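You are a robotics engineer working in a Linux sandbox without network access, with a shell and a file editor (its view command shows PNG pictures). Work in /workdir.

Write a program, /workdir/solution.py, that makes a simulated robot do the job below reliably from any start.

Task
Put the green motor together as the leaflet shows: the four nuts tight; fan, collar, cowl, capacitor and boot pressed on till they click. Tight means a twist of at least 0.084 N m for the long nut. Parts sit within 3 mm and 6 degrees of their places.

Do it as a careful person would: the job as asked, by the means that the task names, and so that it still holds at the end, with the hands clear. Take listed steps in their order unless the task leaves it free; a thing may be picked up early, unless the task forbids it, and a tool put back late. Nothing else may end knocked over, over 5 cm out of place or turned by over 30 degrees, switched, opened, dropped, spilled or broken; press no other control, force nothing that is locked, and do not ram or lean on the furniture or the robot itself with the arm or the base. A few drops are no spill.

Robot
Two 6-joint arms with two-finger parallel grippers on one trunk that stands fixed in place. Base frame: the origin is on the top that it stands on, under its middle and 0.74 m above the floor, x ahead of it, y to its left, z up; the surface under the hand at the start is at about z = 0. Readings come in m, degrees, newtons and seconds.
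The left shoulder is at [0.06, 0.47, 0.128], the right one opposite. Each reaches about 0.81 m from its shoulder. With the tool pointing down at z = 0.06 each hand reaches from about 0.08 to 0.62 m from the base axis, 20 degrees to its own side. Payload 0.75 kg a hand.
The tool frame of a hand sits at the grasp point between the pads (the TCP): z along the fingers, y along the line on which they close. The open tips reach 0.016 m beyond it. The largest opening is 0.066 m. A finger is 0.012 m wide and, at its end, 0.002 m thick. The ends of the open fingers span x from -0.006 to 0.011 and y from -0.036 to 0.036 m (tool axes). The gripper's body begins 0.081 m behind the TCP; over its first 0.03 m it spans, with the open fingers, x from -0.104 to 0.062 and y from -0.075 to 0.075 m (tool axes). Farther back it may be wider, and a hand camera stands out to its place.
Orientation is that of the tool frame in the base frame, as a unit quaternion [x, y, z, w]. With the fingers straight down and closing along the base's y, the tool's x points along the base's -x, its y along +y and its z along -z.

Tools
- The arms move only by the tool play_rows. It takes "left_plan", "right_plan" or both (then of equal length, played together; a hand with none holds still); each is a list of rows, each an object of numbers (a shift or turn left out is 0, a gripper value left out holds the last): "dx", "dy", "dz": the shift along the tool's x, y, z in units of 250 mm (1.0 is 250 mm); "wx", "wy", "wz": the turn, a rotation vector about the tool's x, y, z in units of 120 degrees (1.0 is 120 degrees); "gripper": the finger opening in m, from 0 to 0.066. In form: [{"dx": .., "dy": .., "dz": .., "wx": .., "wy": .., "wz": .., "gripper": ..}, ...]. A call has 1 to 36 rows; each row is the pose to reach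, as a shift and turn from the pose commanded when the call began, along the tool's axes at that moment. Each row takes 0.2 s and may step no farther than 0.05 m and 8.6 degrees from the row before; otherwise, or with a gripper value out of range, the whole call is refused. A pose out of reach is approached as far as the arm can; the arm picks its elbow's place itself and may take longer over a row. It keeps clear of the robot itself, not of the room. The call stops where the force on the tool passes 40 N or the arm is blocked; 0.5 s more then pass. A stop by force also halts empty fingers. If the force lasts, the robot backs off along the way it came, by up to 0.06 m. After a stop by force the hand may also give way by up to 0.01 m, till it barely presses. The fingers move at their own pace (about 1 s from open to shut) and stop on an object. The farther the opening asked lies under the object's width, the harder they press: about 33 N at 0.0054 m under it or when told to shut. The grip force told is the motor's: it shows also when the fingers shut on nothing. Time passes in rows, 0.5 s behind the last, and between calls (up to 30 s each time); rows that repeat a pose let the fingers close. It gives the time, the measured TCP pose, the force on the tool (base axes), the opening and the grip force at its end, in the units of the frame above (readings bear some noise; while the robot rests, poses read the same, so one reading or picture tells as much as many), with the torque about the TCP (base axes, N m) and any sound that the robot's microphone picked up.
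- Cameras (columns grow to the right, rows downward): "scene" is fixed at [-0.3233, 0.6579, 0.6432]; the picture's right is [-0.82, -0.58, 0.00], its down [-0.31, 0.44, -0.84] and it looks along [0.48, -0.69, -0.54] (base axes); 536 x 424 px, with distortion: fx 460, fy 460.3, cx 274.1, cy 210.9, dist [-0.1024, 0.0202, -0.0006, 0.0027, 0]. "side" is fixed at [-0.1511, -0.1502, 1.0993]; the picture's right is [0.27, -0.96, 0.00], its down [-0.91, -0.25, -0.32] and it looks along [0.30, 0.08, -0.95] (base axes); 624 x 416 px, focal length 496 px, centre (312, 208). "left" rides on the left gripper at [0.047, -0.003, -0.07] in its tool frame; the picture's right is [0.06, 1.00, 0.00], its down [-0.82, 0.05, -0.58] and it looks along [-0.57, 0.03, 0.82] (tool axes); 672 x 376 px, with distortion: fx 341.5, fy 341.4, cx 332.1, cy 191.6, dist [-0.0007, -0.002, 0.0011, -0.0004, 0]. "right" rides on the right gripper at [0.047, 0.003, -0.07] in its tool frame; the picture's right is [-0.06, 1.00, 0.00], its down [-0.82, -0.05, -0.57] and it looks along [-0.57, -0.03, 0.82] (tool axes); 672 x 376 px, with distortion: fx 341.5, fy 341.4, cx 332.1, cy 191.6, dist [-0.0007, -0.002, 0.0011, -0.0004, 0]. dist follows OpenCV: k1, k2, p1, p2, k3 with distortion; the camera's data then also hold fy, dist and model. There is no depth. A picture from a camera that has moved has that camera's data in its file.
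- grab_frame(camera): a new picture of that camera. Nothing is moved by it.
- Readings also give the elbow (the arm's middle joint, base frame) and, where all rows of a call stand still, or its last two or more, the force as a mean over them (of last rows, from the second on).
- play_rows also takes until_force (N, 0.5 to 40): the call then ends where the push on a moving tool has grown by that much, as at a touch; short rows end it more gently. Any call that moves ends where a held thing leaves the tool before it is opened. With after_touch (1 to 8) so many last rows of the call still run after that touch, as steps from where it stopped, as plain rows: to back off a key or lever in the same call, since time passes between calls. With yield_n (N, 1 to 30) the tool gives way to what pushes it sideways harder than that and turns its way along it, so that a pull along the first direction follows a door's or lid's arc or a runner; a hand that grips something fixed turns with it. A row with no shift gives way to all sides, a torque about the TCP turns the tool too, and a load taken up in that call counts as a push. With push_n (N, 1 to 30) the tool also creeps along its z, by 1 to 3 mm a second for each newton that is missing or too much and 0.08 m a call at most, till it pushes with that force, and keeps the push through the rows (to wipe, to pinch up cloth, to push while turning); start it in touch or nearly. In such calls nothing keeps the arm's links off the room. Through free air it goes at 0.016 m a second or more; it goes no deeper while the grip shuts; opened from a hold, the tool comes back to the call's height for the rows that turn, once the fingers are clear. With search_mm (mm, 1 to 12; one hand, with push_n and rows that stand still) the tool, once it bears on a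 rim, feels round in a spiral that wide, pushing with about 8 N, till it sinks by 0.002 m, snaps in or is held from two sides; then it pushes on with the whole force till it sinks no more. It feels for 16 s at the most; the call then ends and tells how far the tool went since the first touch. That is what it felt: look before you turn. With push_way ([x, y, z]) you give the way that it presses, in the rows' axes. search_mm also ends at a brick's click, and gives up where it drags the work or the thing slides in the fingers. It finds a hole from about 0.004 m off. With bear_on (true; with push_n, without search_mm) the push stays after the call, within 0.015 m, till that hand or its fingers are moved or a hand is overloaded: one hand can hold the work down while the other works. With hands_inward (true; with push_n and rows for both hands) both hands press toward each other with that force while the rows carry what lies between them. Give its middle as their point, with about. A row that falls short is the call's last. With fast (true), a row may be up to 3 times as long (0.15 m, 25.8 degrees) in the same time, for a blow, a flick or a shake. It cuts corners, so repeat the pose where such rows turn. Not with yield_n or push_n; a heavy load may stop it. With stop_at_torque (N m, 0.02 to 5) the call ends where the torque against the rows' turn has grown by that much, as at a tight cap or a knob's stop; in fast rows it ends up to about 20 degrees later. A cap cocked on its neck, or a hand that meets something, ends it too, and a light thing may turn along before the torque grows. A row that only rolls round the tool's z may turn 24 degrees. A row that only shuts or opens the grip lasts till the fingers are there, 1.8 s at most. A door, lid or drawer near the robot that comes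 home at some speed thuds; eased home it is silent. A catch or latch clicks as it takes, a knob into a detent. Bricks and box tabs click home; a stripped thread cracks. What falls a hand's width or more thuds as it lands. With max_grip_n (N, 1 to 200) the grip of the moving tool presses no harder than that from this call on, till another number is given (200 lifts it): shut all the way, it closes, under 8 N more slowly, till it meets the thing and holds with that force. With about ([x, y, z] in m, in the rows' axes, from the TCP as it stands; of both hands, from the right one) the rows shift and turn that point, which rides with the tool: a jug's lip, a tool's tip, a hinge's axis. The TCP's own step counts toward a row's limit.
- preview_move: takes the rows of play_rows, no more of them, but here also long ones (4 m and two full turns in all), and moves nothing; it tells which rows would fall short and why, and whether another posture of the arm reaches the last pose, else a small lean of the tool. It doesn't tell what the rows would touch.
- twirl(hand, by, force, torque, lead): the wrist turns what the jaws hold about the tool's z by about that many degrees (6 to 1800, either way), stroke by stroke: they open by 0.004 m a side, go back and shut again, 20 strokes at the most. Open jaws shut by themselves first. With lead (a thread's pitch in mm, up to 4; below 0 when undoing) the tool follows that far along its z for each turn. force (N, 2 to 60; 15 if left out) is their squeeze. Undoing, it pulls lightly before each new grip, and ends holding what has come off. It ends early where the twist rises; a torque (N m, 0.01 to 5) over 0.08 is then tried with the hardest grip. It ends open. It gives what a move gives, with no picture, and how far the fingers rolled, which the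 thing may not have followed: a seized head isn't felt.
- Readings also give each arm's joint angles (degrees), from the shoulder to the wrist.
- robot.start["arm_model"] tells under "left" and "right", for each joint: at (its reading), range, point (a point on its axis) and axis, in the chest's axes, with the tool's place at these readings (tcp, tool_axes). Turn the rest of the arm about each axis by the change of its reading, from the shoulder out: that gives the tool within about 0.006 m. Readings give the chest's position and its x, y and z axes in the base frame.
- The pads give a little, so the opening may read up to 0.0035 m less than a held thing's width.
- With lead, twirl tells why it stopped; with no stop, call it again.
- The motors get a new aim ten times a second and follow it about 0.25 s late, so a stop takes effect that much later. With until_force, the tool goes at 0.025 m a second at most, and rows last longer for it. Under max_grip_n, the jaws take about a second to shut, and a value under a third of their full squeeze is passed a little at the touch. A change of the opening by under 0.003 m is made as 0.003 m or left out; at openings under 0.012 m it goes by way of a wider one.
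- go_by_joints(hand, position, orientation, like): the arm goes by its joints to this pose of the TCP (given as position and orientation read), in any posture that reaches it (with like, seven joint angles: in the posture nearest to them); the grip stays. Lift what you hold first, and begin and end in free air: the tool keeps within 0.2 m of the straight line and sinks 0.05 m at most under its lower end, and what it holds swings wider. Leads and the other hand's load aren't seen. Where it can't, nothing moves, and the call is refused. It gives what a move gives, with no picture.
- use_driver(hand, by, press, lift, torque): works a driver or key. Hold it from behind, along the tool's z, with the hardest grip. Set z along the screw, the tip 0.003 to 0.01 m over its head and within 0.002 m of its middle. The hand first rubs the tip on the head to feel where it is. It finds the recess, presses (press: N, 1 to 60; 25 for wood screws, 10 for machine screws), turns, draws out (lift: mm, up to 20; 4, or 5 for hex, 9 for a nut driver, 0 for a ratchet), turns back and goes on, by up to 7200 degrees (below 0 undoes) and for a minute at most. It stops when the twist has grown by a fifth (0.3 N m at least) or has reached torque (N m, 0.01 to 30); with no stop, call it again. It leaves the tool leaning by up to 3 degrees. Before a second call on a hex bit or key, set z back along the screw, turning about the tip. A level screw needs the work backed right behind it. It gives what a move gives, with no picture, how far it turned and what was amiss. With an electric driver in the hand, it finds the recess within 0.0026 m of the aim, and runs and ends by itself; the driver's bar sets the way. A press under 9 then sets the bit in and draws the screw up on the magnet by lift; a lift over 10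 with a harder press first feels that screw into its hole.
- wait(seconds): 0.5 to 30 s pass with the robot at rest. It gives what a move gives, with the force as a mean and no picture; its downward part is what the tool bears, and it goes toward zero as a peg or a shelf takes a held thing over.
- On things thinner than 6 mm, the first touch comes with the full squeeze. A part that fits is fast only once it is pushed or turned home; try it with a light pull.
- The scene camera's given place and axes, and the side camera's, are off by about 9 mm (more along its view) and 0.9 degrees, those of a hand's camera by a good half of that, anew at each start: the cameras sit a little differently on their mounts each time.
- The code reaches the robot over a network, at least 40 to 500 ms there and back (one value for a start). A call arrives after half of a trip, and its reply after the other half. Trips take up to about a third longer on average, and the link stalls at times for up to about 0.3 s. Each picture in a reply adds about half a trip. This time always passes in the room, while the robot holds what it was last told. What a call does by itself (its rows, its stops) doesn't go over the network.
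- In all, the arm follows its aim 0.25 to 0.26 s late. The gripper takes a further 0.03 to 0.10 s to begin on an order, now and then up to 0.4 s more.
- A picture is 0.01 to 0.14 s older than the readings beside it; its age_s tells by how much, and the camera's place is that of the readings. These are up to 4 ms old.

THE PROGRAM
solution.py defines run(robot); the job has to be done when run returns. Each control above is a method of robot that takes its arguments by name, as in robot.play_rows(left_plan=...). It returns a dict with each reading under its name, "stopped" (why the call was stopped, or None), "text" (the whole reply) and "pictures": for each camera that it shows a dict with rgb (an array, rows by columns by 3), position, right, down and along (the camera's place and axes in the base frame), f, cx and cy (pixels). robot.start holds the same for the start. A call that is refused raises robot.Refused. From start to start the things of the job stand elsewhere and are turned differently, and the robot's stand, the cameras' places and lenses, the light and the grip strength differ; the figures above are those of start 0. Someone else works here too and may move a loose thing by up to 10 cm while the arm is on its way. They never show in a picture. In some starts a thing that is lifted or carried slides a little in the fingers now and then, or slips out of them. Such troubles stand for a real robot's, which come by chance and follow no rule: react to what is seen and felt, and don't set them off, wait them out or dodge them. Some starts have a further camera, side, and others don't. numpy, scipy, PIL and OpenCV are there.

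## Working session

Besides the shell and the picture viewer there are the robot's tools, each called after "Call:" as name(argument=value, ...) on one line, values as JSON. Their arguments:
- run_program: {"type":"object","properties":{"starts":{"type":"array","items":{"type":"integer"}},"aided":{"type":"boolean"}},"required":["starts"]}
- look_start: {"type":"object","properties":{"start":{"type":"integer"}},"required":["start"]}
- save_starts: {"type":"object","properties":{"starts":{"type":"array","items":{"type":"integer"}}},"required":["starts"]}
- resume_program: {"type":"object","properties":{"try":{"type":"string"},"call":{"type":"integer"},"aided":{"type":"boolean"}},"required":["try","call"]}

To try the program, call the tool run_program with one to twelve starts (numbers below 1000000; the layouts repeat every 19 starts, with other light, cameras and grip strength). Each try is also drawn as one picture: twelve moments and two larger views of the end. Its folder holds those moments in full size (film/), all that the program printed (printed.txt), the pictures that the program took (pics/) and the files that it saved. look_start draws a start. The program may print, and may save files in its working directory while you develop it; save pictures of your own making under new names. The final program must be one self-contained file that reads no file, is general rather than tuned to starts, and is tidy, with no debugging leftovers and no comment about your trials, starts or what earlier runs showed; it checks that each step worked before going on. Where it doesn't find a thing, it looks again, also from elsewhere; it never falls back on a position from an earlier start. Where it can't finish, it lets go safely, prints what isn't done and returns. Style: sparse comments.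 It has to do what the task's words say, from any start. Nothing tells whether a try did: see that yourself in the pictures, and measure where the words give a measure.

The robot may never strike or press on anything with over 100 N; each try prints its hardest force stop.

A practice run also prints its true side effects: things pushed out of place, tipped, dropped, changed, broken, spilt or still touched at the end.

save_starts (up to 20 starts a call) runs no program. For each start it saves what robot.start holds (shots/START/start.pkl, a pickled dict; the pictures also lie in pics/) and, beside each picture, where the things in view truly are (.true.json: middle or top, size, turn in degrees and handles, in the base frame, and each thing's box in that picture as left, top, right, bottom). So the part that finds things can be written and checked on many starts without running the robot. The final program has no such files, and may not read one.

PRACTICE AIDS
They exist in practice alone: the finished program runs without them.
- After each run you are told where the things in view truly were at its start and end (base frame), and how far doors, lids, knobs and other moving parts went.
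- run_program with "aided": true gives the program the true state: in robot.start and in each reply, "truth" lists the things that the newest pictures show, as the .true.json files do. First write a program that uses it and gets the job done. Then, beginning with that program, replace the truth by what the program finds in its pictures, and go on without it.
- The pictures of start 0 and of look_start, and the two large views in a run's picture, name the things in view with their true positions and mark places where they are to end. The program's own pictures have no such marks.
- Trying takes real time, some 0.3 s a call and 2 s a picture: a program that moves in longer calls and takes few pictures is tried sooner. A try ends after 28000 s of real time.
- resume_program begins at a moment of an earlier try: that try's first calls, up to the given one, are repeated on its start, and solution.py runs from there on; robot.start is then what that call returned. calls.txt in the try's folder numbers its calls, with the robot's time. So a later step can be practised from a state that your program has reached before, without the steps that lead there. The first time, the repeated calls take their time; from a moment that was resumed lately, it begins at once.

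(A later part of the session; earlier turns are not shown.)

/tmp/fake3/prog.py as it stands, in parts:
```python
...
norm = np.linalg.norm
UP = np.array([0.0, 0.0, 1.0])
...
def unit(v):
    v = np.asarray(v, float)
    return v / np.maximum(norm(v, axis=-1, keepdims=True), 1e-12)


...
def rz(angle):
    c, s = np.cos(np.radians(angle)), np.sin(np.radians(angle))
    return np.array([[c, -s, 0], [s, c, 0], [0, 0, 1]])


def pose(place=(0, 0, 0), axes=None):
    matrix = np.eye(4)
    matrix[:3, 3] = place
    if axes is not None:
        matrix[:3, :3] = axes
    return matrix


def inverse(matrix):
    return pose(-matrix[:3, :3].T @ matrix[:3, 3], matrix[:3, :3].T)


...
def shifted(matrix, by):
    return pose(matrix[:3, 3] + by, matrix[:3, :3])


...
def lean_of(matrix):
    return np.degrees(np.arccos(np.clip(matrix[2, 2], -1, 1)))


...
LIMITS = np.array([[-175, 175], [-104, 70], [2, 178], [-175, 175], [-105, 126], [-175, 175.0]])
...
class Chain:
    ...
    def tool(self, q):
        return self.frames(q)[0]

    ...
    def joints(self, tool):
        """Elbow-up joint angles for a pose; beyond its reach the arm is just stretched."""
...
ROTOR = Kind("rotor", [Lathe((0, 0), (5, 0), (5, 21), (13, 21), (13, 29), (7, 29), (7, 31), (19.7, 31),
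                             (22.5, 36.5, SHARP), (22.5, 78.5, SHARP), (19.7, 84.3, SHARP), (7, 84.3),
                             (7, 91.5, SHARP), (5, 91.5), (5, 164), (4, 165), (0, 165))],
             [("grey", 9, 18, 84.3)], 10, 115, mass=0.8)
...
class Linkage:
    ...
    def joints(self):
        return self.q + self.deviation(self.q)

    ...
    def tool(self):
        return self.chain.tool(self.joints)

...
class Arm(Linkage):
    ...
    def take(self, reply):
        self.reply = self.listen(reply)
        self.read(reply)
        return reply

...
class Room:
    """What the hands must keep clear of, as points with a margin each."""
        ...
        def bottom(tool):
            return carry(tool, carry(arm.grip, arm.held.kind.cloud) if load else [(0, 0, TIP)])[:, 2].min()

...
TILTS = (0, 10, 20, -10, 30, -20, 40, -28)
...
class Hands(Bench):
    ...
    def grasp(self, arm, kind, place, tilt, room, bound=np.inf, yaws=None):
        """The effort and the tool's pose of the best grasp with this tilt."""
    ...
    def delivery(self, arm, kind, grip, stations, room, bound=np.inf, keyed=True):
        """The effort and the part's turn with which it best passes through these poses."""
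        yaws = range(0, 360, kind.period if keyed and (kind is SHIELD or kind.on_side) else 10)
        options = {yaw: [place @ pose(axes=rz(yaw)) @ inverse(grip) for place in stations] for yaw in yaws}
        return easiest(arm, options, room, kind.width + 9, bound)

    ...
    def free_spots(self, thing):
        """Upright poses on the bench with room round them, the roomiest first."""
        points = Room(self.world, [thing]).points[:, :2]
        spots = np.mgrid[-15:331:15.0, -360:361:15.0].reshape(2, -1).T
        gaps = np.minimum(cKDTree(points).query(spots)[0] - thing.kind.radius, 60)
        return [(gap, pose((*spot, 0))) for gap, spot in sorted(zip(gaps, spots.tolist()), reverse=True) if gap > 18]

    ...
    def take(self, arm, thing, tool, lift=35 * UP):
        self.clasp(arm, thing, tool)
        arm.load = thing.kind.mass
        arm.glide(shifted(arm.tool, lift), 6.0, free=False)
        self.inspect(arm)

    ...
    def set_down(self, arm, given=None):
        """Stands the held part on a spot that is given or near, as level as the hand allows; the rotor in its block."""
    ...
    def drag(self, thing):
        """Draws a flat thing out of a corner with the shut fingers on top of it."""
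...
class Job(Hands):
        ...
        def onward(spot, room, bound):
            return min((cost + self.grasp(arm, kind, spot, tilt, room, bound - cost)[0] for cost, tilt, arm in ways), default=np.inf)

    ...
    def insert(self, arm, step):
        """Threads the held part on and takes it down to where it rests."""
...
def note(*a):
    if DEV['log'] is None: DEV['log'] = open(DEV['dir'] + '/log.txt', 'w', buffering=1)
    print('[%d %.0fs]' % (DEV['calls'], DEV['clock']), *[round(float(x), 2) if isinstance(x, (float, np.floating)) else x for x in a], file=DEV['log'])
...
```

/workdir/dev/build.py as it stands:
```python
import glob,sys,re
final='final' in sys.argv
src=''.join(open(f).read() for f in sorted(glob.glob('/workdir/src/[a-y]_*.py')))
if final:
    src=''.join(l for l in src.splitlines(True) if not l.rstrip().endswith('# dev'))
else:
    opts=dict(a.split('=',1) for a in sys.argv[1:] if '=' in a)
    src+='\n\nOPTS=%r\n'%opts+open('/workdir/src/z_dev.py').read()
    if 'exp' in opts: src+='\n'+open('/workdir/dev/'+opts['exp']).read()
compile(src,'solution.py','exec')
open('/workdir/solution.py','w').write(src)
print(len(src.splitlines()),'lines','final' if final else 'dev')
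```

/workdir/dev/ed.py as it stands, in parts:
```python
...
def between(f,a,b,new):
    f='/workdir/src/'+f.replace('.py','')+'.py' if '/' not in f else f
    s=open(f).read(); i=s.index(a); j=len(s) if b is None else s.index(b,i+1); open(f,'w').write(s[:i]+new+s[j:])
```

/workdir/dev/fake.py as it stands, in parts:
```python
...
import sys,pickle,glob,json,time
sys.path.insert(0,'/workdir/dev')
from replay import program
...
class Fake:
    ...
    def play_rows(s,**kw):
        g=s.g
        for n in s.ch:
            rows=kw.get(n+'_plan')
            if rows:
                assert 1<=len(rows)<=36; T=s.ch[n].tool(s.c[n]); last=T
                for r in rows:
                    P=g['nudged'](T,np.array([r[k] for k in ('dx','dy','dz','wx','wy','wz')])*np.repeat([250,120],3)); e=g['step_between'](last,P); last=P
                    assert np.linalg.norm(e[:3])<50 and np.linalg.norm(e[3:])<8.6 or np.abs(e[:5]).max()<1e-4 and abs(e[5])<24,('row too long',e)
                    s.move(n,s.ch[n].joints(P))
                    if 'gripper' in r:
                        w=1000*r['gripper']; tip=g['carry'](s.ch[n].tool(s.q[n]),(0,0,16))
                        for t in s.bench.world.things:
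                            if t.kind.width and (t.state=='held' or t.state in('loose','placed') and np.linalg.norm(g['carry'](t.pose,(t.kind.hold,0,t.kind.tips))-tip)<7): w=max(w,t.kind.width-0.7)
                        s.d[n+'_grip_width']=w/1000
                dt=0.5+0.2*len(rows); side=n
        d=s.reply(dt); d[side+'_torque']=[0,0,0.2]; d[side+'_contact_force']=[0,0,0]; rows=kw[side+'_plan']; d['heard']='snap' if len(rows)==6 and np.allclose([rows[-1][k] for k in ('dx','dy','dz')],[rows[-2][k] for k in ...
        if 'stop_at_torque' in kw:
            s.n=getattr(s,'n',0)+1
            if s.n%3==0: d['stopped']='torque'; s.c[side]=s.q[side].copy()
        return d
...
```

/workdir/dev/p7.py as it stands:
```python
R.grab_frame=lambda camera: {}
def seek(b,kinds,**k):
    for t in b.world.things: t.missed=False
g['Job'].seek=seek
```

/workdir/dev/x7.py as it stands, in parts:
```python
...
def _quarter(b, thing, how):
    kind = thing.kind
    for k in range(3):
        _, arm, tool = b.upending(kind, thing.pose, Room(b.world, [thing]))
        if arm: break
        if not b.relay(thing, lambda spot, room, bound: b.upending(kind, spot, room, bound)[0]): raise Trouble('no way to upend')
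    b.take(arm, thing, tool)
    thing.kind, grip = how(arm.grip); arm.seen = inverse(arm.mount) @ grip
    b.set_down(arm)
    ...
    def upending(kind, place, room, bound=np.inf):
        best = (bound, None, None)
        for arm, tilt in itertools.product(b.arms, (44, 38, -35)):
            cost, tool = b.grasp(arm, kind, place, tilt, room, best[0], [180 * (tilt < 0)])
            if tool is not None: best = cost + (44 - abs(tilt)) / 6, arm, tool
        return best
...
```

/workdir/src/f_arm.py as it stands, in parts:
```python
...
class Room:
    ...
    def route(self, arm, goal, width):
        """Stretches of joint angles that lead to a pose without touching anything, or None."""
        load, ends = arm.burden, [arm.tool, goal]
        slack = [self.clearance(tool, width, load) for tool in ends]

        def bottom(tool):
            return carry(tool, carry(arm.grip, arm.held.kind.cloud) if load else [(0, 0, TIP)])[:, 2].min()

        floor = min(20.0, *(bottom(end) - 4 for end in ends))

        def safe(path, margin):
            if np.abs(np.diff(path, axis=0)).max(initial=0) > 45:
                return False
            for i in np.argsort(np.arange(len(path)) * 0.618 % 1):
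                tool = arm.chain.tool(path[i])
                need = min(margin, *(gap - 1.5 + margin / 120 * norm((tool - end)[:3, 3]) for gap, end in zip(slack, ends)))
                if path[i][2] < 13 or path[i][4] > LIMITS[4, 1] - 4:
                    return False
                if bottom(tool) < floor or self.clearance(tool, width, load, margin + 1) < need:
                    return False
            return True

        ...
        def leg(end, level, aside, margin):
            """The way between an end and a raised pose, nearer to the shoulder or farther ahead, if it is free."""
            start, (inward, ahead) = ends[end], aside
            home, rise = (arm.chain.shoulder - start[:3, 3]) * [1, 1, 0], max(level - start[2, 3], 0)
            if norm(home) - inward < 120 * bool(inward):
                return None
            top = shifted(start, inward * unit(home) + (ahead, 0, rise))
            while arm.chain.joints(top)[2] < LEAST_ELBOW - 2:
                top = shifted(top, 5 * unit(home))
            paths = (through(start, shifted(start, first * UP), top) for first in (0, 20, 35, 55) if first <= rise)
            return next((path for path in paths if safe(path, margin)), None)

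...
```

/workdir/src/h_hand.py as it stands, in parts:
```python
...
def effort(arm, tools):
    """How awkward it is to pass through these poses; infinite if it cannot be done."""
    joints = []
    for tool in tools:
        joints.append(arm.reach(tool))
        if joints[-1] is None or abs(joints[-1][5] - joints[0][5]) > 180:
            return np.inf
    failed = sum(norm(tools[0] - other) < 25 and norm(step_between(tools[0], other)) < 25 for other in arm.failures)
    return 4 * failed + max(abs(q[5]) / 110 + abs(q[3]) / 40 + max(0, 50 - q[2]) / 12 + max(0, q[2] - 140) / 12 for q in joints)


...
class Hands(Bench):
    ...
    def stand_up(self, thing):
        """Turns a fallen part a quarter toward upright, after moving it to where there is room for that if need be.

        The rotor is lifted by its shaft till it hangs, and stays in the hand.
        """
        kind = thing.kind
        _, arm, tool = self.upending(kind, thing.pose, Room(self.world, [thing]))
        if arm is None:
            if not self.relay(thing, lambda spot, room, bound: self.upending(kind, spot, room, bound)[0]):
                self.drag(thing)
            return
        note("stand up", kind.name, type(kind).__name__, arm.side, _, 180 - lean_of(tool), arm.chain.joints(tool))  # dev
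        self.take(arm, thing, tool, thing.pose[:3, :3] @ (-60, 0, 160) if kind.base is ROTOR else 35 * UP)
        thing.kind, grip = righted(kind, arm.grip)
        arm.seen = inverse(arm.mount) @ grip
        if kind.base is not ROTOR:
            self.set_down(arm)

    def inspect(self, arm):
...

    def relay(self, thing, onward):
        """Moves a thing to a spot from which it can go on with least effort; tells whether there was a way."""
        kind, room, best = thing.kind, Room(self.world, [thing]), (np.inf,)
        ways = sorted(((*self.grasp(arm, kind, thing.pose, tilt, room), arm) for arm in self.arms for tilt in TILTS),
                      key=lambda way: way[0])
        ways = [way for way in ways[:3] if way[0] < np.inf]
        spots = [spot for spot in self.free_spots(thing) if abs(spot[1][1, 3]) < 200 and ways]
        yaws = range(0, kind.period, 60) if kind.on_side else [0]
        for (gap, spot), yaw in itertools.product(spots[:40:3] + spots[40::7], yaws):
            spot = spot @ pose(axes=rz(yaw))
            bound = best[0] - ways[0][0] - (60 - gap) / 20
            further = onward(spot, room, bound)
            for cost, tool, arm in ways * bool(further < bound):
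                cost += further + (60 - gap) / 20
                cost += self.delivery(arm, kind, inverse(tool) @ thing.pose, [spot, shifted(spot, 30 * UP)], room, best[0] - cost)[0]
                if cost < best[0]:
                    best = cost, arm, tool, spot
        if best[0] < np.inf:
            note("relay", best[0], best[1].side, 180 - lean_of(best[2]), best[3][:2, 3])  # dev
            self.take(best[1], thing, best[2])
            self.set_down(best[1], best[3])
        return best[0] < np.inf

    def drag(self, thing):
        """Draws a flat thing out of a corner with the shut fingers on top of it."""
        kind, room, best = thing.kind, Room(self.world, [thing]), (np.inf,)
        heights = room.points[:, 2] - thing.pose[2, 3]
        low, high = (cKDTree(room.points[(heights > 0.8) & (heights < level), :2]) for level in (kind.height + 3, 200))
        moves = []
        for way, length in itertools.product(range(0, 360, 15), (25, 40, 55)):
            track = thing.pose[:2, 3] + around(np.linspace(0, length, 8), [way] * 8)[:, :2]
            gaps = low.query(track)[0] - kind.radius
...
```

```bash
cd /workdir; export OMP_NUM_THREADS=1 OPENBLAS_NUM_THREADS=1; cat > /tmp/e4.py <<'E'
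import sys; sys.path.insert(0,'/workdir/dev'); from ed import *
sub('f_arm','''        floor = min(20.0, *(bottom(end) - 4 for end in ends))
''','''        floor = min(20.0, *(bottom(end) - 4 for end in ends))
        bend = max(LIMITS[4, 1] - 4, arm.joints[4] + 1)
''')
sub('f_arm','path[i][4] > LIMITS[4, 1] - 4:','path[i][4] > bend:')
sub('f_arm','''                top = shifted(top, 5 * unit(home))
''','''                top = shifted(top, 5 * unit(home))
            top = arm.chain.tool(np.minimum(arm.chain.joints(top), (180, 180, 180, 180, LIMITS[4, 1] - 8, 180)))
''')
sub('/workdir/dev/fake.py',"np.linalg.norm(g['carry'](t.pose,(t.kind.hold,0,t.kind.tips))-tip)<7)","np.linalg.norm(g['carry'](t.pose,(t.kind.hold,0,t.kind.tips))-tip)<10+t.kind.wall)")
E
python /tmp/e4.py; cat >> dev/p7.py <<'E'
_put=g['World'].put
def put(w,thing,kind,place,*a,**k):
    if thing.kind is kind.inverted and not a: kind=thing.kind
    _put(w,thing,kind,place,*a,**k)
g['World'].put=put
E
timeout 500 python dev/fake.py 5 3 exp=x7.py patch=p7.py 2>&1 | tail -8 | cut -c1-250; grep -h "=====\|stand up\|set down\|TROUBLE\|RESULT\|relay\|Error" /tmp/fake5/log.txt | cut -c1-170
```

```text
5 calls 347 sim 562 cpu 27 RELAY RELAY capa:R10/0.5 RELAY cowl:R0/0.5 RELAY slin:L10/2.5 RELAY RELAY boot:R10/0.8
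3 calls 362 sim 533 cpu 21 RELAY cowl:R10/0.5 RELAY RELAY slin:L10/2.6 boot:R0/1.5 RELAY capa:R0/0.6
[4 6s] ===== capacitor
[10 14s] set down 0 [ 270. -210.] 55.14 [ 57.91  46.25  73.97 -10.83 113.93 168.56]
[16 27s] ===== laid capacitor
[16 27s] relay 1.49 right 0.0 [330. -30.]
[23 41s] set down 0 [330. -30.] 0.08 [58.47 36.96 73.41 -0.02 69.55 -1.49]
[33 58s] set down 0 [315. -45.] 52.06 [41.59 51.1  58.72 44.54 98.27 56.63]
[39 68s] ===== fell capacitor
[39 68s] stand up capacitor Inverted right 0.62 44.0 [ 58.74  13.76 119.51  17.99   2.88 -18.89]
[44 80s] set down 0 [315. -60.] 46.21 [ 41.98  55.67  50.91  35.75 103.22  50.87]
[49 91s] relay 1.94 right 0.0 [330. -30.]
[54 100s] set down 0 [330. -30.] 0.12 [58.41 36.95 73.23  0.12 69.79 -1.68]
[59 108s] stand up capacitor Lying right 1.31 38.0 [ 57.92  19.82 113.49   8.59   8.81 -10.17]
[64 117s] set down 0 [315. -45.] 51.83 [41.5  51.31 58.41 44.28 98.32 56.71]
[76 138s] RESULT capacitor True
[76 138s] set down 0 [315. -45.] 10.1 [58.99 25.86 86.81  0.18 57.23 -1.14]
[82 144s] ===== cowl
[90 152s] set down 0 [ 225. -330.] 55.11 [ 54.74  25.75 106.34 -12.74 101.76 168.51]
[96 164s] ===== laid cowl
[106 164s] relay 2.47 right 20.0 [ 300. -150.]
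[112 178s] set down 0 [ 300. -150.] 20.16 [59.37 24.81 90.96 -0.16 84.39 -0.63]
[122 195s] set down 0 [ 300. -165.] 51.88 [ 43.13  49.16  58.42  28.68 116.18  35.37]
[128 205s] ===== fell cowl
[128 205s] stand up cowl Inverted left 1.28 44.0 [ 62.19  47.45  56.31  21.44  35.56 -30.73]
[134 219s] set down 0 [ 330. -180.] 45.86 [56.24 55.8  46.29 46.33 62.87 99.66]
[139 230s] stand up cowl Lying right 3.49 38.0 [ 38.27  -3.91 141.57  64.64  14.63 -81.36]
[145 243s] set down 0 [ 315. -210.] 51.96 [ 37.66  42.14  72.29  15.31 115.37  17.82]
[155 262s] RESULT cowl True
[155 262s] set down 0 [ 315. -210.] 0.02 [ 45.62   8.96 109.98   0.01  61.09  -4.29]
[161 267s] ===== slinger
[168 277s] set down 6 [ 75. 120.] 39.94 [110.16   7.39 136.42 -65.36  41.63 -56.56]
[175 291s] ===== laid slinger
[185 291s] relay 2.74 left 10.0 [315. 180.]
[191 305s] set down 0 [315. 180.] 10.15 [ 47.52  11.17 116.84   3.43  42.16 -14.9 ]
[202 326s] set down 6 [315. 165.] 49.28 [  44.4    51.97   60.71   11.99  115.22 -165.3 ]
[208 337s] ===== fell slinger
[208 337s] stand up slinger Inverted right 0.18 44.0 [67.62 48.58 64.72  4.24 22.79 -5.61]
[215 355s] set down 0 [315. 165.] 45.48 [ 57.63  58.15  46.3   44.71  53.38 106.97]
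[220 367s] stand up slinger Lying left 3.78 44.0 [  39.14    7.04  138.96  104.47   21.61 -128.79]
[226 381s] set down 6 [315. 180.] 39.87 [ 49.06  45.1   70.63  -0.71 104.13  -0.81]
[236 399s] RESULT slinger True
[236 399s] set down 0 [315. 180.] 9.88 [ 48.54  12.38 117.59   0.4   40.16  -1.73]
[242 405s] ===== boot
[249 416s] set down 0 [ 105. -270.] 46.06 [ 91.56  19.36 120.32 -13.22  85.   -11.86]
[255 427s] ===== laid boot
[278 427s] relay 3.52 right 10.0 [330.  45.]
[283 434s] set down 0 [330.  45.] 9.98 [ 58.86  49.02  51.15   9.02  75.12 116.94]
[296 464s] set down 12 [330.  60.] 40.22 [43.57 52.44 55.38 31.64 97.5  50.54]
[302 475s] ===== fell boot
[302 475s] stand up boot Inverted left 2.08 44.0 [  41.65   48.86   63.53   37.69   91.79 -125.53]
[308 488s] set down 0 [330.  60.] 46.11 [40.27 50.89 60.39 38.89 94.67 54.13]
[313 499s] relay 2.37 left 0.0 [330.  45.]
[318 508s] set down 0 [330.  45.] 0.03 [57.6  36.29 74.03 -0.03 69.7  -2.38]
[323 516s] stand up boot Lying left 1.46 38.0 [ 56.72  19.17 113.92  12.74   9.18 -15.16]
[328 526s] set down 12 [330.  60.] 39.91 [43.65 52.33 55.46 31.38 97.36 50.59]
[340 551s] RESULT boot True
[340 551s] set down 0 [330.  60.] 10.1 [62.6  49.56 51.72  1.37 68.71 -7.76]
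```

```bash
cd /workdir; export OMP_NUM_THREADS=1 OPENBLAS_NUM_THREADS=1; cat > /tmp/e5.py <<'E'
import sys; sys.path.insert(0,'/workdir/dev'); from ed import *
sub('h_hand','''    return 4 * failed + max(abs(q[5]) / 110 + abs(q[3]) / 40 + max(0, 50 - q[2]) / 12 + max(0, q[2] - 140) / 12 for q in joints)
''','''    strain = lambda q: max(0, 50 - q[2], q[2] - 140) / 12 + max(0, 20 - q[4], q[4] - 110) / 5
    return 4 * failed + max(abs(q[5]) / 110 + abs(q[3]) / 40 + strain(q) for q in joints)
''')
between('h_hand','    def relay(','    def drag(','''    def landing(self, thing, ways, onward):
        """Picks one of these ways (effort, arm, grip) and the free spot from which a thing then goes on most easily."""
        kind, room, best = thing.kind, Room(self.world, [thing]), (np.inf, None, None)
        spots = [spot for spot in self.free_spots(thing) if abs(spot[1][1, 3]) < 200 and ways]
        for (gap, spot), yaw in itertools.product(spots[:40:3] + spots[40::7], range(0, kind.period, 60) if kind.on_side else [0]):
            spot = spot @ pose(axes=rz(yaw))
            bound = best[0] - ways[0][0] - (60 - gap) / 20
            further = onward(spot, room, bound)
            for way in ways * bool(further < bound):
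                cost, arm, grip = way
                cost += further + (60 - gap) / 20
                cost += self.delivery(arm, kind, grip, [spot, shifted(spot, 30 * UP)], room, best[0] - cost)[0]
                if cost < best[0]:
                    best = cost, way, spot
        return best[1:]

    def relay(self, thing, onward):
        """Moves a thing to a spot from which it can go on; tells whether there was a way."""
        room = Room(self.world, [thing])
        grasps = [(*self.grasp(arm, thing.kind, thing.pose, tilt, room), arm) for arm in self.arms for tilt in TILTS]
        ways = [(cost, arm, inverse(tool) @ thing.pose) for cost, tool, arm in grasps if tool is not None]
        way, spot = self.landing(thing, sorted(ways, key=lambda way: way[0])[:3], onward)
        if way:
            _, arm, grip = way
            note("relay", _, arm.side, 180 - lean_of(grip), spot[:2, 3])  # dev
            self.take(arm, thing, thing.pose @ inverse(grip))
            self.set_down(arm, spot)
        return bool(way)

''')
sub('h_hand','''        kind = thing.kind
        _, arm, tool = self.upending(kind, thing.pose, Room(self.world, [thing]))
        if arm is None:
            if not self.relay(thing, lambda spot, room, bound: self.upending(kind, spot, room, bound)[0]):
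''','''        kind, onward = thing.kind, lambda spot, room, bound: self.upending(thing.kind, spot, room, bound)[0]
        _, arm, tool = self.upending(kind, thing.pose, Room(self.world, [thing]))
        if arm is None:
            if not self.relay(thing, onward):
''')
sub('h_hand','''        if kind.base is not ROTOR:
            self.set_down(arm)
''','''        if kind.base is not ROTOR:
            self.set_down(arm, self.landing(thing, [(0, arm, grip)], onward)[1] if thing.kind.on_side else None)
''')
E
python /tmp/e5.py; timeout 500 python dev/fake.py 5 3 exp=x7.py patch=p7.py 2>&1 | tail -8 | cut -c1-250; grep -h "stand up\|TROUBLE\|RESULT\|relay\|Error" /tmp/fake5/log.txt | cut -c1-170; python dev/build.py exp=x7.py limit=1500
```

```text
5 calls 404 sim 542 cpu 26 capa:L10/0.8 RELAY cowl:R0/0.4 RELAY RELAY slin:L10/2.5 RELAY boot:R10/0.5
3 calls 491 sim 528 cpu 26 cowl:R10/0.5 RELAY RELAY slin:L10/2.6 boot:R0/1.2 RELAY capa:R10/0.6
[27 48s] stand up capacitor Inverted left 1.36 44.0 [ 69.93  52.43  49.9   22.97  37.72 -33.28]
[41 77s] stand up capacitor Lying right 1.41 44.0 [ 70.09  53.32  54.09 -14.07  29.78  19.5 ]
[60 116s] RESULT capacitor True
[90 141s] relay 0.42 right 10.0 [330. -90.]
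[114 192s] stand up cowl Inverted left 1.2 44.0 [ 54.51  27.89  92.05  32.63  20.09 -42.27]
[124 214s] stand up cowl Lying right 3.36 38.0 [ 56.48  11.63 120.23  12.27  10.43 -14.9 ]
[140 248s] RESULT cowl True
[181 282s] relay 0.82 left 10.0 [330.  90.]
[206 333s] stand up slinger Inverted left 2.01 44.0 [  44.73   48.8    64.27   29.77   99.9  -138.89]
[251 361s] relay 0.43 left 0.0 [285.  75.]
[262 382s] stand up slinger Lying left 2.02 44.0 [  46.7    48.67   63.18   30.92  100.02 -136.65]
[278 411s] RESULT slinger True
[329 443s] relay 0.42 right 10.0 [ 285. -195.]
[351 483s] stand up boot Inverted right 1.97 44.0 [  35.59   36.16   88.09   23.9    93.56 -151.18]
[382 501s] stand up boot Lying right 2.85 44.0 [ 74.29   9.51 134.17 -67.64  46.33 127.94]
[397 533s] RESULT boot True
2633 lines dev
```

Call:
run_program(starts=[38,39,40,41,42,43], aided=true)

```text
start 38: the program ran to its end; ended at 548 s after 277 calls; force stops 0; side effects: none; picture: runs/023_start38/film.png
truly, at the start (base frame, m): cleaned rotor middle [0.18, 0.155, 0.091], turned -90.0 degrees; white grease slinger middle [0.033, 0.115, 0.004], turned -114.0 degrees; sealed motor bearing middle [0.105, 0.096, 0.004], turned -101.0 degrees; green end shield middle [0.226, 0.321, 0.012], turned -85.0 degrees; black dust seal middle [-0.016, -0.101, 0.004], turned -105.0 degrees; brass spacer middle [-0.076, -0.132, 0.004], turned -65.0 degrees; long nut middle [0.143, 0.234, 0.007], turned -99.0 degrees; long nut middle [0.044, 0.288, 0.007], turned -93.0 degrees; long nut middle [-0.03, 0.096, 0.007], turned -67.0 degrees; long nut middle [0.091, 0.324, 0.007], turned -66.0 degrees; yellow cooling fan middle [0.087, -0.143, 0.011], turned -81.0 degrees; red fan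 collar middle [0.011, -0.345, 0.005], turned -126.0 degrees; black fan cowl middle [0.232, -0.315, 0.034], turned -112.0 degrees; white motor capacitor middle [0.208, -0.155, 0.028], turned -60.0 degrees; blue capacitor boot middle [0.083, -0.271, 0.008], turned -61.0 degrees; winding wire coil middle [0.5, -0.4, 0.009], turned -70.0 degrees
truly, at the end (base frame, m): cleaned rotor middle [0.18, 0.155, 0.091], turned -90.0 degrees; white grease slinger middle [0.042, 0.165, 0.004], turned -81.0 degrees; sealed motor bearing middle [0.105, 0.096, 0.004], turned -101.0 degrees; green end shield middle [0.226, 0.321, 0.012], turned -85.0 degrees; black dust seal middle [-0.016, -0.101, 0.004], turned -105.0 degrees; brass spacer middle [-0.076, -0.132, 0.004], turned -65.0 degrees; long nut middle [0.143, 0.234, 0.007], turned -99.0 degrees; long nut middle [0.044, 0.288, 0.007], turned -93.0 degrees; long nut middle [-0.03, 0.096, 0.007], turned -67.0 degrees; long nut middle [0.091, 0.324, 0.007], turned -66.0 degrees; yellow cooling fan middle [0.087, -0.143, 0.011], turned -81.0 degrees; red fan collar middle [0.011, -0.345, 0.005], turned -126.0 degrees; black fan cowl middle [0.228, -0.286, 0.044], turned 82.0 degrees; white motor capacitor middle [0.208, -0.155, 0.028], turned -60.0 degrees; blue capacitor boot middle [0.083, -0.271, 0.008], turned -61.0 degrees; winding wire coil middle [0.5, -0.4, 0.009], turned -70.0 degrees

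start 39: the program ran to its end; ended at 621 s after 723 calls; force stops 0; side effects: none; picture: runs/023_start39/film.png
truly, at the start (base frame, m): cleaned rotor middle [0.18, 0.155, 0.091], turned -90.0 degrees; white grease slinger middle [0.148, 0.079, 0.004], turned -64.0 degrees; sealed motor bearing middle [-0.071, 0.076, 0.004], turned -93.0 degrees; green end shield middle [0.238, 0.256, 0.012], turned -88.0 degrees; black dust seal middle [0.014, -0.246, 0.004], turned -95.0 degrees; brass spacer middle [-0.022, -0.286, 0.004], turned -115.0 degrees; long nut middle [0.16, 0.233, 0.007], turned -52.0 degrees; long nut middle [-0.032, 0.155, 0.007], turned -63.0 degrees; long nut middle [0.122, 0.126, 0.007], turned -110.0 degrees; long nut middle [0.128, 0.164, 0.007], turned -124.0 degrees; yellow cooling fan middle [0.027, -0.11, 0.011], turned -96.0 degrees; red fan collar middle [0.079, -0.176, 0.005], turned -93.0 degrees; black fan cowl middle [0.207, -0.363, 0.034], turned -65.0 degrees; white motor capacitor middle [0.171, -0.179, 0.028], turned -71.0 degrees; blue capacitor boot middle [0.07, -0.266, 0.008], turned -118.0 degrees; stripped grey stator middle [0.51, 0.44, 0.024], turned -70.0 degrees
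truly, at the end (base frame, m): cleaned rotor middle [0.18, 0.155, 0.091], turned -90.0 degrees; white grease slinger middle [0.148, 0.079, 0.004], turned -64.0 degrees; sealed motor bearing middle [-0.071, 0.076, 0.004], turned -93.0 degrees; green end shield middle [0.238, 0.256, 0.012], turned -88.0 degrees; black dust seal middle [0.014, -0.246, 0.004], turned -95.0 degrees; brass spacer middle [-0.022, -0.286, 0.004], turned -115.0 degrees; long nut middle [0.16, 0.233, 0.007], turned -52.0 degrees; long nut middle [-0.032, 0.155, 0.007], turned -63.0 degrees; long nut middle [0.122, 0.126, 0.007], turned -110.0 degrees; long nut middle [0.128, 0.164, 0.007], turned -124.0 degrees; yellow cooling fan middle [0.027, -0.11, 0.011], turned -96.0 degrees; red fan collar middle [0.079, -0.176, 0.005], turned -93.0 degrees; black fan cowl middle [0.207, -0.363, 0.034], turned -65.0 degrees; white motor capacitor middle [0.168, -0.195, 0.028], turned -54.0 degrees; blue capacitor boot middle [0.065, -0.234, 0.008], turned 91.0 degrees; motor leaflet middle [0.375, -0.058, 0.133], turned -86.0 degrees

start 40: the program ran to its end; ended at 551 s after 167 calls; force stops 0; side effects: none; picture: runs/023_start40/film.png
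truly, at the start (base frame, m): cleaned rotor middle [0.23, 0.155, 0.091], turned -90.0 degrees; white grease slinger middle [0.106, 0.034, 0.004], turned -86.0 degrees; sealed motor bearing middle [0.103, 0.094, 0.004], turned -84.0 degrees; green end shield middle [0.221, 0.268, 0.012], turned -81.0 degrees; black dust seal middle [0.177, -0.233, 0.004], turned -78.0 degrees; brass spacer middle [0.018, -0.136, 0.004], turned -104.0 degrees; long nut middle [0.034, 0.141, 0.007], turned -75.0 degrees; long nut middle [0.018, 0.251, 0.007], turned -108.0 degrees; long nut middle [0.091, 0.189, 0.007], turned -101.0 degrees; long nut middle [0.172, 0.347, 0.007], turned -96.0 degrees; yellow cooling fan middle [0.149, -0.137, 0.011], turned -84.0 degrees; red fan collar middle [0.113, -0.282, 0.005], turned -97.0 degrees; black fan cowl middle [0.342, -0.289, 0.034], turned -79.0 degrees; white motor capacitor middle [0.227, -0.17, 0.028], turned -97.0 degrees; blue capacitor boot middle [0.199, -0.335, 0.008], turned -118.0 degrees; stripped grey stator middle [0.56, 0.44, 0.024], turned -70.0 degrees
truly, at the end (base frame, m): cleaned rotor middle [0.23, 0.155, 0.091], turned -90.0 degrees; white grease slinger middle [0.092, 0.283, 0.004], turned 128.0 degrees; sealed motor bearing middle [0.103, 0.094, 0.004], turned -84.0 degrees; green end shield middle [0.221, 0.268, 0.012], turned -81.0 degrees; black dust seal middle [0.177, -0.233, 0.004], turned -78.0 degrees; brass spacer middle [0.018, -0.136, 0.004], turned -104.0 degrees; long nut middle [0.034, 0.141, 0.007], turned -75.0 degrees; long nut middle [0.018, 0.251, 0.007], turned -108.0 degrees; long nut middle [0.091, 0.189, 0.007], turned -101.0 degrees; long nut middle [0.172, 0.347, 0.007], turned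 -96.0 degrees; yellow cooling fan middle [0.149, -0.137, 0.011], turned -84.0 degrees; red fan collar middle [0.113, -0.282, 0.005], turned -97.0 degrees; black fan cowl middle [0.354, -0.235, 0.034], turned 91.0 degrees; white motor capacitor middle [0.227, -0.17, 0.028], turned -97.0 degrees; blue capacitor boot middle [0.199, -0.335, 0.008], turned -118.0 degrees; motor leaflet middle [0.413, 0.052, 0.133], turned -85.0 degrees

start 41: the program ran to its end; ended at 656 s after 268 calls; force stops 0; side effects: none; picture: runs/023_start41/film.png
truly, at the start (base frame, m): cleaned rotor middle [0.23, 0.155, 0.091], turned -90.0 degrees; white grease slinger middle [0.132, 0.089, 0.004], turned -59.0 degrees; sealed motor bearing middle [0.047, 0.074, 0.004], turned -68.0 degrees; green end shield middle [0.325, 0.284, 0.012], turned -113.0 degrees; black dust seal middle [0.131, -0.221, 0.004], turned -89.0 degrees; brass spacer middle [0.175, -0.25, 0.004], turned -58.0 degrees; long nut middle [0.005, 0.161, 0.007], turned -99.0 degrees; long nut middle [0.018, 0.293, 0.007], turned -61.0 degrees; long nut middle [0.184, 0.101, 0.007], turned -71.0 degrees; long nut middle [0.174, 0.224, 0.007], turned -73.0 degrees; yellow cooling fan middle [0.133, -0.13, 0.011], turned -94.0 degrees; red fan collar middle [0.022, -0.28, 0.005], turned -98.0 degrees; black fan cowl middle [0.292, -0.288, 0.034], turned -96.0 degrees; white motor capacitor middle [0.249, -0.131, 0.028], turned -66.0 degrees; blue capacitor boot middle [0.156, -0.332, 0.008], turned -87.0 degrees; motor leaflet middle [0.468, -0.057, 0.133], turned -90.0 degrees
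truly, at the end (base frame, m): cleaned rotor middle [0.23, 0.155, 0.091], turned -90.0 degrees; white grease slinger middle [0.086, 0.162, 0.004], turned -45.0 degrees; sealed motor bearing middle [0.047, 0.074, 0.004], turned -68.0 degrees; green end shield middle [0.325, 0.284, 0.012], turned -113.0 degrees; black dust seal middle [0.131, -0.221, 0.004], turned -89.0 degrees; brass spacer middle [0.175, -0.25, 0.004], turned -58.0 degrees; long nut middle [0.005, 0.161, 0.007], turned -99.0 degrees; long nut middle [0.018, 0.293, 0.007], turned -61.0 degrees; long nut middle [0.184, 0.101, 0.007], turned -71.0 degrees; long nut middle [0.174, 0.224, 0.007], turned -73.0 degrees; yellow cooling fan middle [0.133, -0.13, 0.011], turned -94.0 degrees; red fan collar middle [0.022, -0.28, 0.005], turned -98.0 degrees; black fan cowl middle [0.292, -0.288, 0.034], turned -96.0 degrees; white motor capacitor middle [0.241, -0.18, 0.028], turned -47.0 degrees; blue capacitor boot middle [0.156, -0.332, 0.008], turned -87.0 degrees; motor leaflet middle [0.468, -0.057, 0.133], turned -90.0 degrees

start 42: the program ran to its end; ended at 675 s after 352 calls; force stops 0; side effects: none; picture: runs/023_start42/film.png
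truly, at the start (base frame, m): cleaned rotor middle [0.18, 0.155, 0.091], turned -90.0 degrees; white grease slinger middle [0.077, 0.16, 0.004], turned -106.0 degrees; sealed motor bearing middle [0.085, 0.07, 0.004], turned -60.0 degrees; green end shield middle [0.212, 0.298, 0.012], turned -78.0 degrees; black dust seal middle [-0.005, -0.127, 0.004], turned -87.0 degrees; long nut middle [0.014, 0.186, 0.007], turned -84.0 degrees; long nut middle [0.189, 0.215, 0.007], turned -98.0 degrees; long nut middle [0.02, 0.142, 0.007], turned -94.0 degrees; long nut middle [0.035, 0.304, 0.007], turned -57.0 degrees; yellow cooling fan middle [0.183, -0.175, 0.011], turned -81.0 degrees; red fan collar middle [0.053, -0.292, 0.005], turned -88.0 degrees; black fan cowl middle [0.261, -0.328, 0.034], turned -119.0 degrees; white motor capacitor middle [0.292, -0.179, 0.028], turned -89.0 degrees; blue capacitor boot middle [0.071, -0.231, 0.008], turned -53.0 degrees; stripped grey stator middle [0.51, 0.44, 0.024], turned -70.0 degrees; winding wire coil middle [0.5, -0.4, 0.009], turned -70.0 degrees
truly, at the end (base frame, m): cleaned rotor middle [0.18, 0.155, 0.091], turned -90.0 degrees; white grease slinger middle [0.09, 0.241, 0.004], turned 109.0 degrees; sealed motor bearing middle [0.085, 0.07, 0.004], turned -60.0 degrees; green end shield middle [0.212, 0.298, 0.012], turned -78.0 degrees; black dust seal middle [-0.005, -0.127, 0.004], turned -87.0 degrees; long nut middle [0.014, 0.186, 0.007], turned -84.0 degrees; long nut middle [0.189, 0.215, 0.007], turned -98.0 degrees; long nut middle [0.02, 0.142, 0.007], turned -94.0 degrees; long nut middle [0.035, 0.304, 0.007], turned -57.0 degrees; yellow cooling fan middle [0.183, -0.175, 0.011], turned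 -81.0 degrees; red fan collar middle [0.053, -0.292, 0.005], turned -88.0 degrees; black fan cowl middle [0.24, -0.361, 0.034], turned -130.0 degrees; white motor capacitor middle [0.271, -0.12, 0.028], turned 68.0 degrees; blue capacitor boot middle [0.071, -0.231, 0.008], turned -53.0 degrees; winding wire coil middle [0.5, -0.4, 0.009], turned -70.0 degrees; stripped grey stator middle [0.51, 0.44, 0.024], turned -70.0 degrees

start 43: the program ran to its end; ended at 511 s after 214 calls; force stops 2, the hardest at 51 N; side effects: mot cowl is still touched; picture: runs/023_start43/film.png
truly, at the start (base frame, m): cleaned rotor middle [0.18, 0.155, 0.091], turned -90.0 degrees; white grease slinger middle [0.046, 0.09, 0.004], turned -101.0 degrees; sealed motor bearing middle [-0.008, 0.145, 0.004], turned -72.0 degrees; green end shield middle [0.167, 0.254, 0.012], turned -95.0 degrees; black dust seal middle [-0.025, -0.084, 0.004], turned -82.0 degrees; brass spacer middle [0.046, -0.126, 0.004], turned -56.0 degrees; long nut middle [0.047, 0.185, 0.007], turned -104.0 degrees; long nut middle [-0.042, 0.241, 0.007], turned -57.0 degrees; long nut middle [-0.077, 0.132, 0.007], turned -118.0 degrees; long nut middle [0.008, 0.247, 0.007], turned -63.0 degrees; yellow cooling fan middle [0.153, -0.151, 0.011], turned -91.0 degrees; red fan collar middle [0.007, -0.242, 0.005], turned -119.0 degrees; black fan cowl middle [0.211, -0.339, 0.034], turned -58.0 degrees; white motor capacitor middle [0.176, -0.227, 0.028], turned -103.0 degrees; blue capacitor boot middle [0.103, -0.236, 0.008], turned -60.0 degrees; stripped grey stator middle [0.51, 0.44, 0.024], turned -70.0 degrees
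truly, at the end (base frame, m): cleaned rotor middle [0.18, 0.155, 0.091], turned -90.0 degrees; white grease slinger middle [0.055, 0.106, 0.004], turned -52.0 degrees; sealed motor bearing middle [-0.008, 0.145, 0.004], turned -72.0 degrees; green end shield middle [0.167, 0.254, 0.012], turned -95.0 degrees; black dust seal middle [-0.025, -0.084, 0.004], turned -82.0 degrees; brass spacer middle [0.046, -0.126, 0.004], turned -56.0 degrees; long nut middle [0.047, 0.185, 0.007], turned -104.0 degrees; long nut middle [-0.042, 0.241, 0.007], turned -57.0 degrees; long nut middle [-0.077, 0.132, 0.007], turned -118.0 degrees; long nut middle [0.008, 0.247, 0.007], turned -63.0 degrees; yellow cooling fan middle [0.153, -0.151, 0.011], turned -91.0 degrees; red fan collar middle [0.007, -0.242, 0.005], turned -119.0 degrees; black fan cowl middle [0.156, -0.365, 0.044], turned 143.0 degrees; white motor capacitor middle [0.187, -0.32, 0.028], turned -122.0 degrees; blue capacitor boot middle [0.088, -0.27, 0.008], turned -22.0 degrees; winding wire coil middle [0.5, -0.4, 0.009], turned -70.0 degrees
```

```bash
cd /workdir; for s in 38 39 40 41 42 43; do echo "#### $s"; grep -h "stand up\|set down\|TROUBLE\|RESULT\|relay\|Error\|LAID\|FELL\|ENDED\|stopped\|closed cowl\|END " runs/023_start$s/log.txt | sed -E 's/ [0-9]+s\]/]/; s/(set down [0-9]+) \[[^]]*\] ([0-9.]+).*/\1 \2/; s/(stand up [a-z]+ [A-Za-z]+ [a-z]+ [0-9.]+ [0-9.]+).*/\1/; s/relay.*/relay/' | cut -c1-90 | tr '\n' ';' ; echo; done
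```

```text
#### 38
[50] closed cowl 42.8 32.9 [41.4  -0.56 56.24];[58] set down 0 45.92;[66] LAID cowl [([229, -309, 44], -130.0, 90)];[76] closed cowl 2.2 33.0 [ -9.35 -43.2   61.63];[83] set down 0 48.98;[91] FELL cowl [([284, -311, 34], 70.0, 180)];[94] stand up cowl Inverted right 1.8 44.03;[96] TROUBLE the cowl was not where it had been ;[104] stand up cowl Inverted right 1.95 35.06;[111] closed cowl 2.5 33.2 [-33.29 -43.66  60.81];[126] set down 0 57.33;[138] stand up cowl Lying right 3.85 34.95;[140] TROUBLE the cowl was not where it had been ;[143] stand up cowl Lying right 3.34 43.93;[145] TROUBLE the cowl was not where it had been ;[148] stand up cowl Lying right 7.34 43.92;[150] TROUBLE the cowl was not where it had been ;[150] RESULT cowl False;[151] ENDED cowl [([228, -286, 44], 82.0, 90)];[162] set down 6 39.76;[171] LAID slinger [];[172] FELL slinger [];[183] TROUBLE the slinger was not where it had been ;[184] stand up slinger Inverted left 2.66 43.99;[229] set down 6 39.83;[236] stand up slinger Lying left 7.01 28.86;[247] set down 12 49.34;[266] RESULT slinger True;[267] set down 0 10.09;[275] ENDED slinger [([42, 165, 4], -81.0, 0)];[277] END cpu 170 real 1578;
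#### 39
[57] set down 0 45.81;[65] LAID boot [([106, -302, 18], 21.0, 90)];[179] relay;[188] set down 0 20.77;[227] set down 6 48.58;[235] FELL boot [([140, -256, 8], 80.0, 180)];[238] stand up boot Inverted right 2.34 44.02;[318] set down 0 43.81;[330] stand up boot Lying right 2.49 35.15;[338] TROUBLE row 1 steps farther than a row can; nothing moved Traceback (most recent cal;[410] relay;[419] set down 0 0.08;[426] stand up boot Lying right 2.19 43.91;[437] set down 6 39.37;[451] stand up boot Inverted right 2.85 34.97;[537] set down 0 53.5;[551] TROUBLE the boot was not where it had been ;[552] stand up boot Inverted right 2.16 44.05;[554] TROUBLE the boot was not where it had been ;[559] TROUBLE the boot was not where it had been ;[562] RESULT boot False;[563] ENDED boot [([65, -234, 8], 91.0, 180)];[572] set down 0 45.75;[580] LAID capacitor [([185, -192, 15], 92.0, 90)];[591] relay;[600] set down 0 0.13;[617] set down 0 55.25;[626] FELL capacitor [([170, -196, 28], 35.0, 180)];[628] stand up capacitor Inverted right 2.37 44.01;[658] set down 0 45.83;[667] relay;[676] set down 0 0.1;[683] stand up capacitor Lying right 3.15 35.01;[694] set down 0 55.19;[713] RESULT capacitor True;[713] set down 0 10.2;[721] ENDED capacitor [([168, -195, 28], -54.0, 0)];[723] END cpu 142 real 1927;
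#### 40
[45] closed cowl 43.1 32.9 [-27.29   1.17  61.53];[47] set down 0 55.39;[56] LAID cowl [([340, -286, 44], 69.0, 90)];[64] closed cowl 2.5 32.9 [ -7.78 -42.36  60.85];[66] set down 0 50.36;[74] FELL cowl [([315, -287, 34], 92.0, 180)];[76] stand up cowl Inverted right 1.76 44.03;[78] TROUBLE the cowl was not where it had been ;[94] TROUBLE the cowl was not found ;[94] RESULT cowl False;[95] ENDED cowl [([354, -235, 34], 91.0, 180)];[95] TROUBLE inverting no way to upend ;[96] FELL slinger [([106, 34, 4], -86.0, 0)];[157] RESULT slinger True;[158] set down 0 19.75;[166] ENDED slinger [([92, 283, 4], 128.0, 0)];[167] END cpu 335 real 1624;
#### 41
[42] set down 0 45.77;[43] reply play_rows {'stopped': 'stopped in row 7 (right hand): the held thing left the t;[43] stopped right stopped in row 7 (right hand): the held thing left the tool; the comman;[43] TROUBLE inverting the capacitor has slipped out of the fingers ;[48] FELL capacitor [([218, -165, 28], -49.0, 0)];[59] RESULT capacitor True;[59] set down 0 10.24;[67] ENDED capacitor [([241, -180, 28], -47.0, 0)];[73] TROUBLE inverting the cowl was not where it had been ;[74] FELL cowl [([292, -288, 34], -96.0, 0)];[84] TROUBLE the cowl was not found ;[84] RESULT cowl False;[85] ENDED cowl [([292, -288, 34], -96.0, 0)];[97] set down 6 39.61;[105] LAID slinger [([80, 143, 4], 45.0, 180)];[106] FELL slinger [([80, 143, 4], 45.0, 180)];[125] TROUBLE the slinger was not where it had been ;[126] stand up slinger Inverted left 2.78 44.0;[196] set down 6 40.09;[217] relay;[226] set down 0 0.39;[233] stand up slinger Lying left 2.46 43.83;[242] set down 6 39.29;[258] RESULT slinger True;[258] set down 0 10.24;[266] ENDED slinger [([86, 162, 4], -45.0, 0)];[268] END cpu 348 real 1869;
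#### 42
[44] set down 0 46.01;[53] LAID capacitor [([270, -120, 15], 0.0, 90)];[63] set down 0 52.19;[71] FELL capacitor [([272, -120, 28], 56.0, 180)];[73] stand up capacitor Inverted right 3.09 44.0;[83] set down 0 46.11;[90] stand up capacitor Lying right 7.16 37.97;[99] set down 0 52.08;[117] RESULT capacitor True;[117] set down 0 10.28;[125] ENDED capacitor [([271, -120, 28], 68.0, 0)];[128] TROUBLE inverting the cowl was not where it had been ;[129] FELL cowl [([215, -357, 34], -119.0, 0)];[141] closed cowl 42.9 33.0 [ 2.48  0.69 70.13];[143] RESULT cowl True;[144] set down 0 0.63;[152] ENDED cowl [([240, -361, 34], -130.0, 0)];[162] set down 6 39.71;[170] LAID slinger [([70, 232, 4], 122.0, 180)];[171] FELL slinger [([70, 232, 4], 122.0, 180)];[180] TROUBLE the slinger was not where it had been ;[181] stand up slinger Inverted left 2.09 44.0;[209] set down 6 40.16;[222] stand up slinger Inverted left 2.63 35.0;[260] set down 0 55.23;[292] relay;[301] set down 0 1.67;[309] stand up slinger Lying left 2.35 43.82;[320] set down 6 39.05;[341] RESULT slinger True;[342] set down 0 0.26;[350] ENDED slinger [([90, 241, 4], 109.0, 0)];[352] END cpu 144 real 1865;
#### 43
[40] closed cowl 42.9 33.0 [41.36  0.11 56.6 ];[43] set down 0 45.11;[52] LAID cowl [([248, -346, 44], 111.0, 90)];[61] TROUBLE inverting no way to upend ;[62] FELL cowl [([248, -346, 44], 111.0, 90)];[85] stand up cowl Lying right 1.67 35.06;[87] TROUBLE the cowl was not where it had been ;[92] stand up cowl Lying right 5.67 35.07;[94] TROUBLE the cowl was not where it had been ;[97] stand up cowl Lying right 9.67 35.03;[99] TROUBLE the cowl was not where it had been ;[102] stand up cowl Lying right 13.67 34.99;[104] TROUBLE the cowl was not where it had been ;[104] RESULT cowl False;[105] ENDED cowl [([248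, -346, 44], 111.0, 90)];[108] TROUBLE inverting the slinger was not where it had been ;[109] FELL slinger [([46, 90, 4], -101.0, 0)];[128] RESULT slinger True;[129] set down 0 30.52;[137] ENDED slinger [([55, 106, 4], -52.0, 0)];[140] reply play_rows {'stopped': 'stopped in row 15 (right hand): the held thing left the;[140] stopped right stopped in row 15 (right hand): the held thing left the tool; the comm;[141] TROUBLE inverting the right hand was stopped on its way ;[142] FELL boot [([103, -236, 8], -60.0, 0)];[154] RESULT boot True;[155] set down 0 0.33;[163] ENDED boot [([88, -270, 8], -22.0, 0)];[174] set down 0 46.01;[182] LAID capacitor [([207, -267, 15], -100.0, 90)];[195] set down 0 52.09;[196] reply play_rows {'stopped': 'stopped in row 13 (right hand): the force on the tool p;[196] stopped right stopped in row 13 (right hand): the force on the tool passed its limit;[197] TROUBLE inverting the right hand was stopped on its way ;[201] set down 0 51.8;[202] reply play_rows {'stopped': 'stopped in row 5 (right hand): the force on the tool pa;[202] stopped right stopped in row 5 (right hand): the force on the tool passed its limit ;[204] FELL capacitor [([181, -333, 92], -112.0, 130)];[204] RESULT capacitor True;[205] set down 0 51.8;[213] ENDED capacitor [([187, -320, 28], -122.0, 180)];[214] END cpu 203 real 1480;
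```

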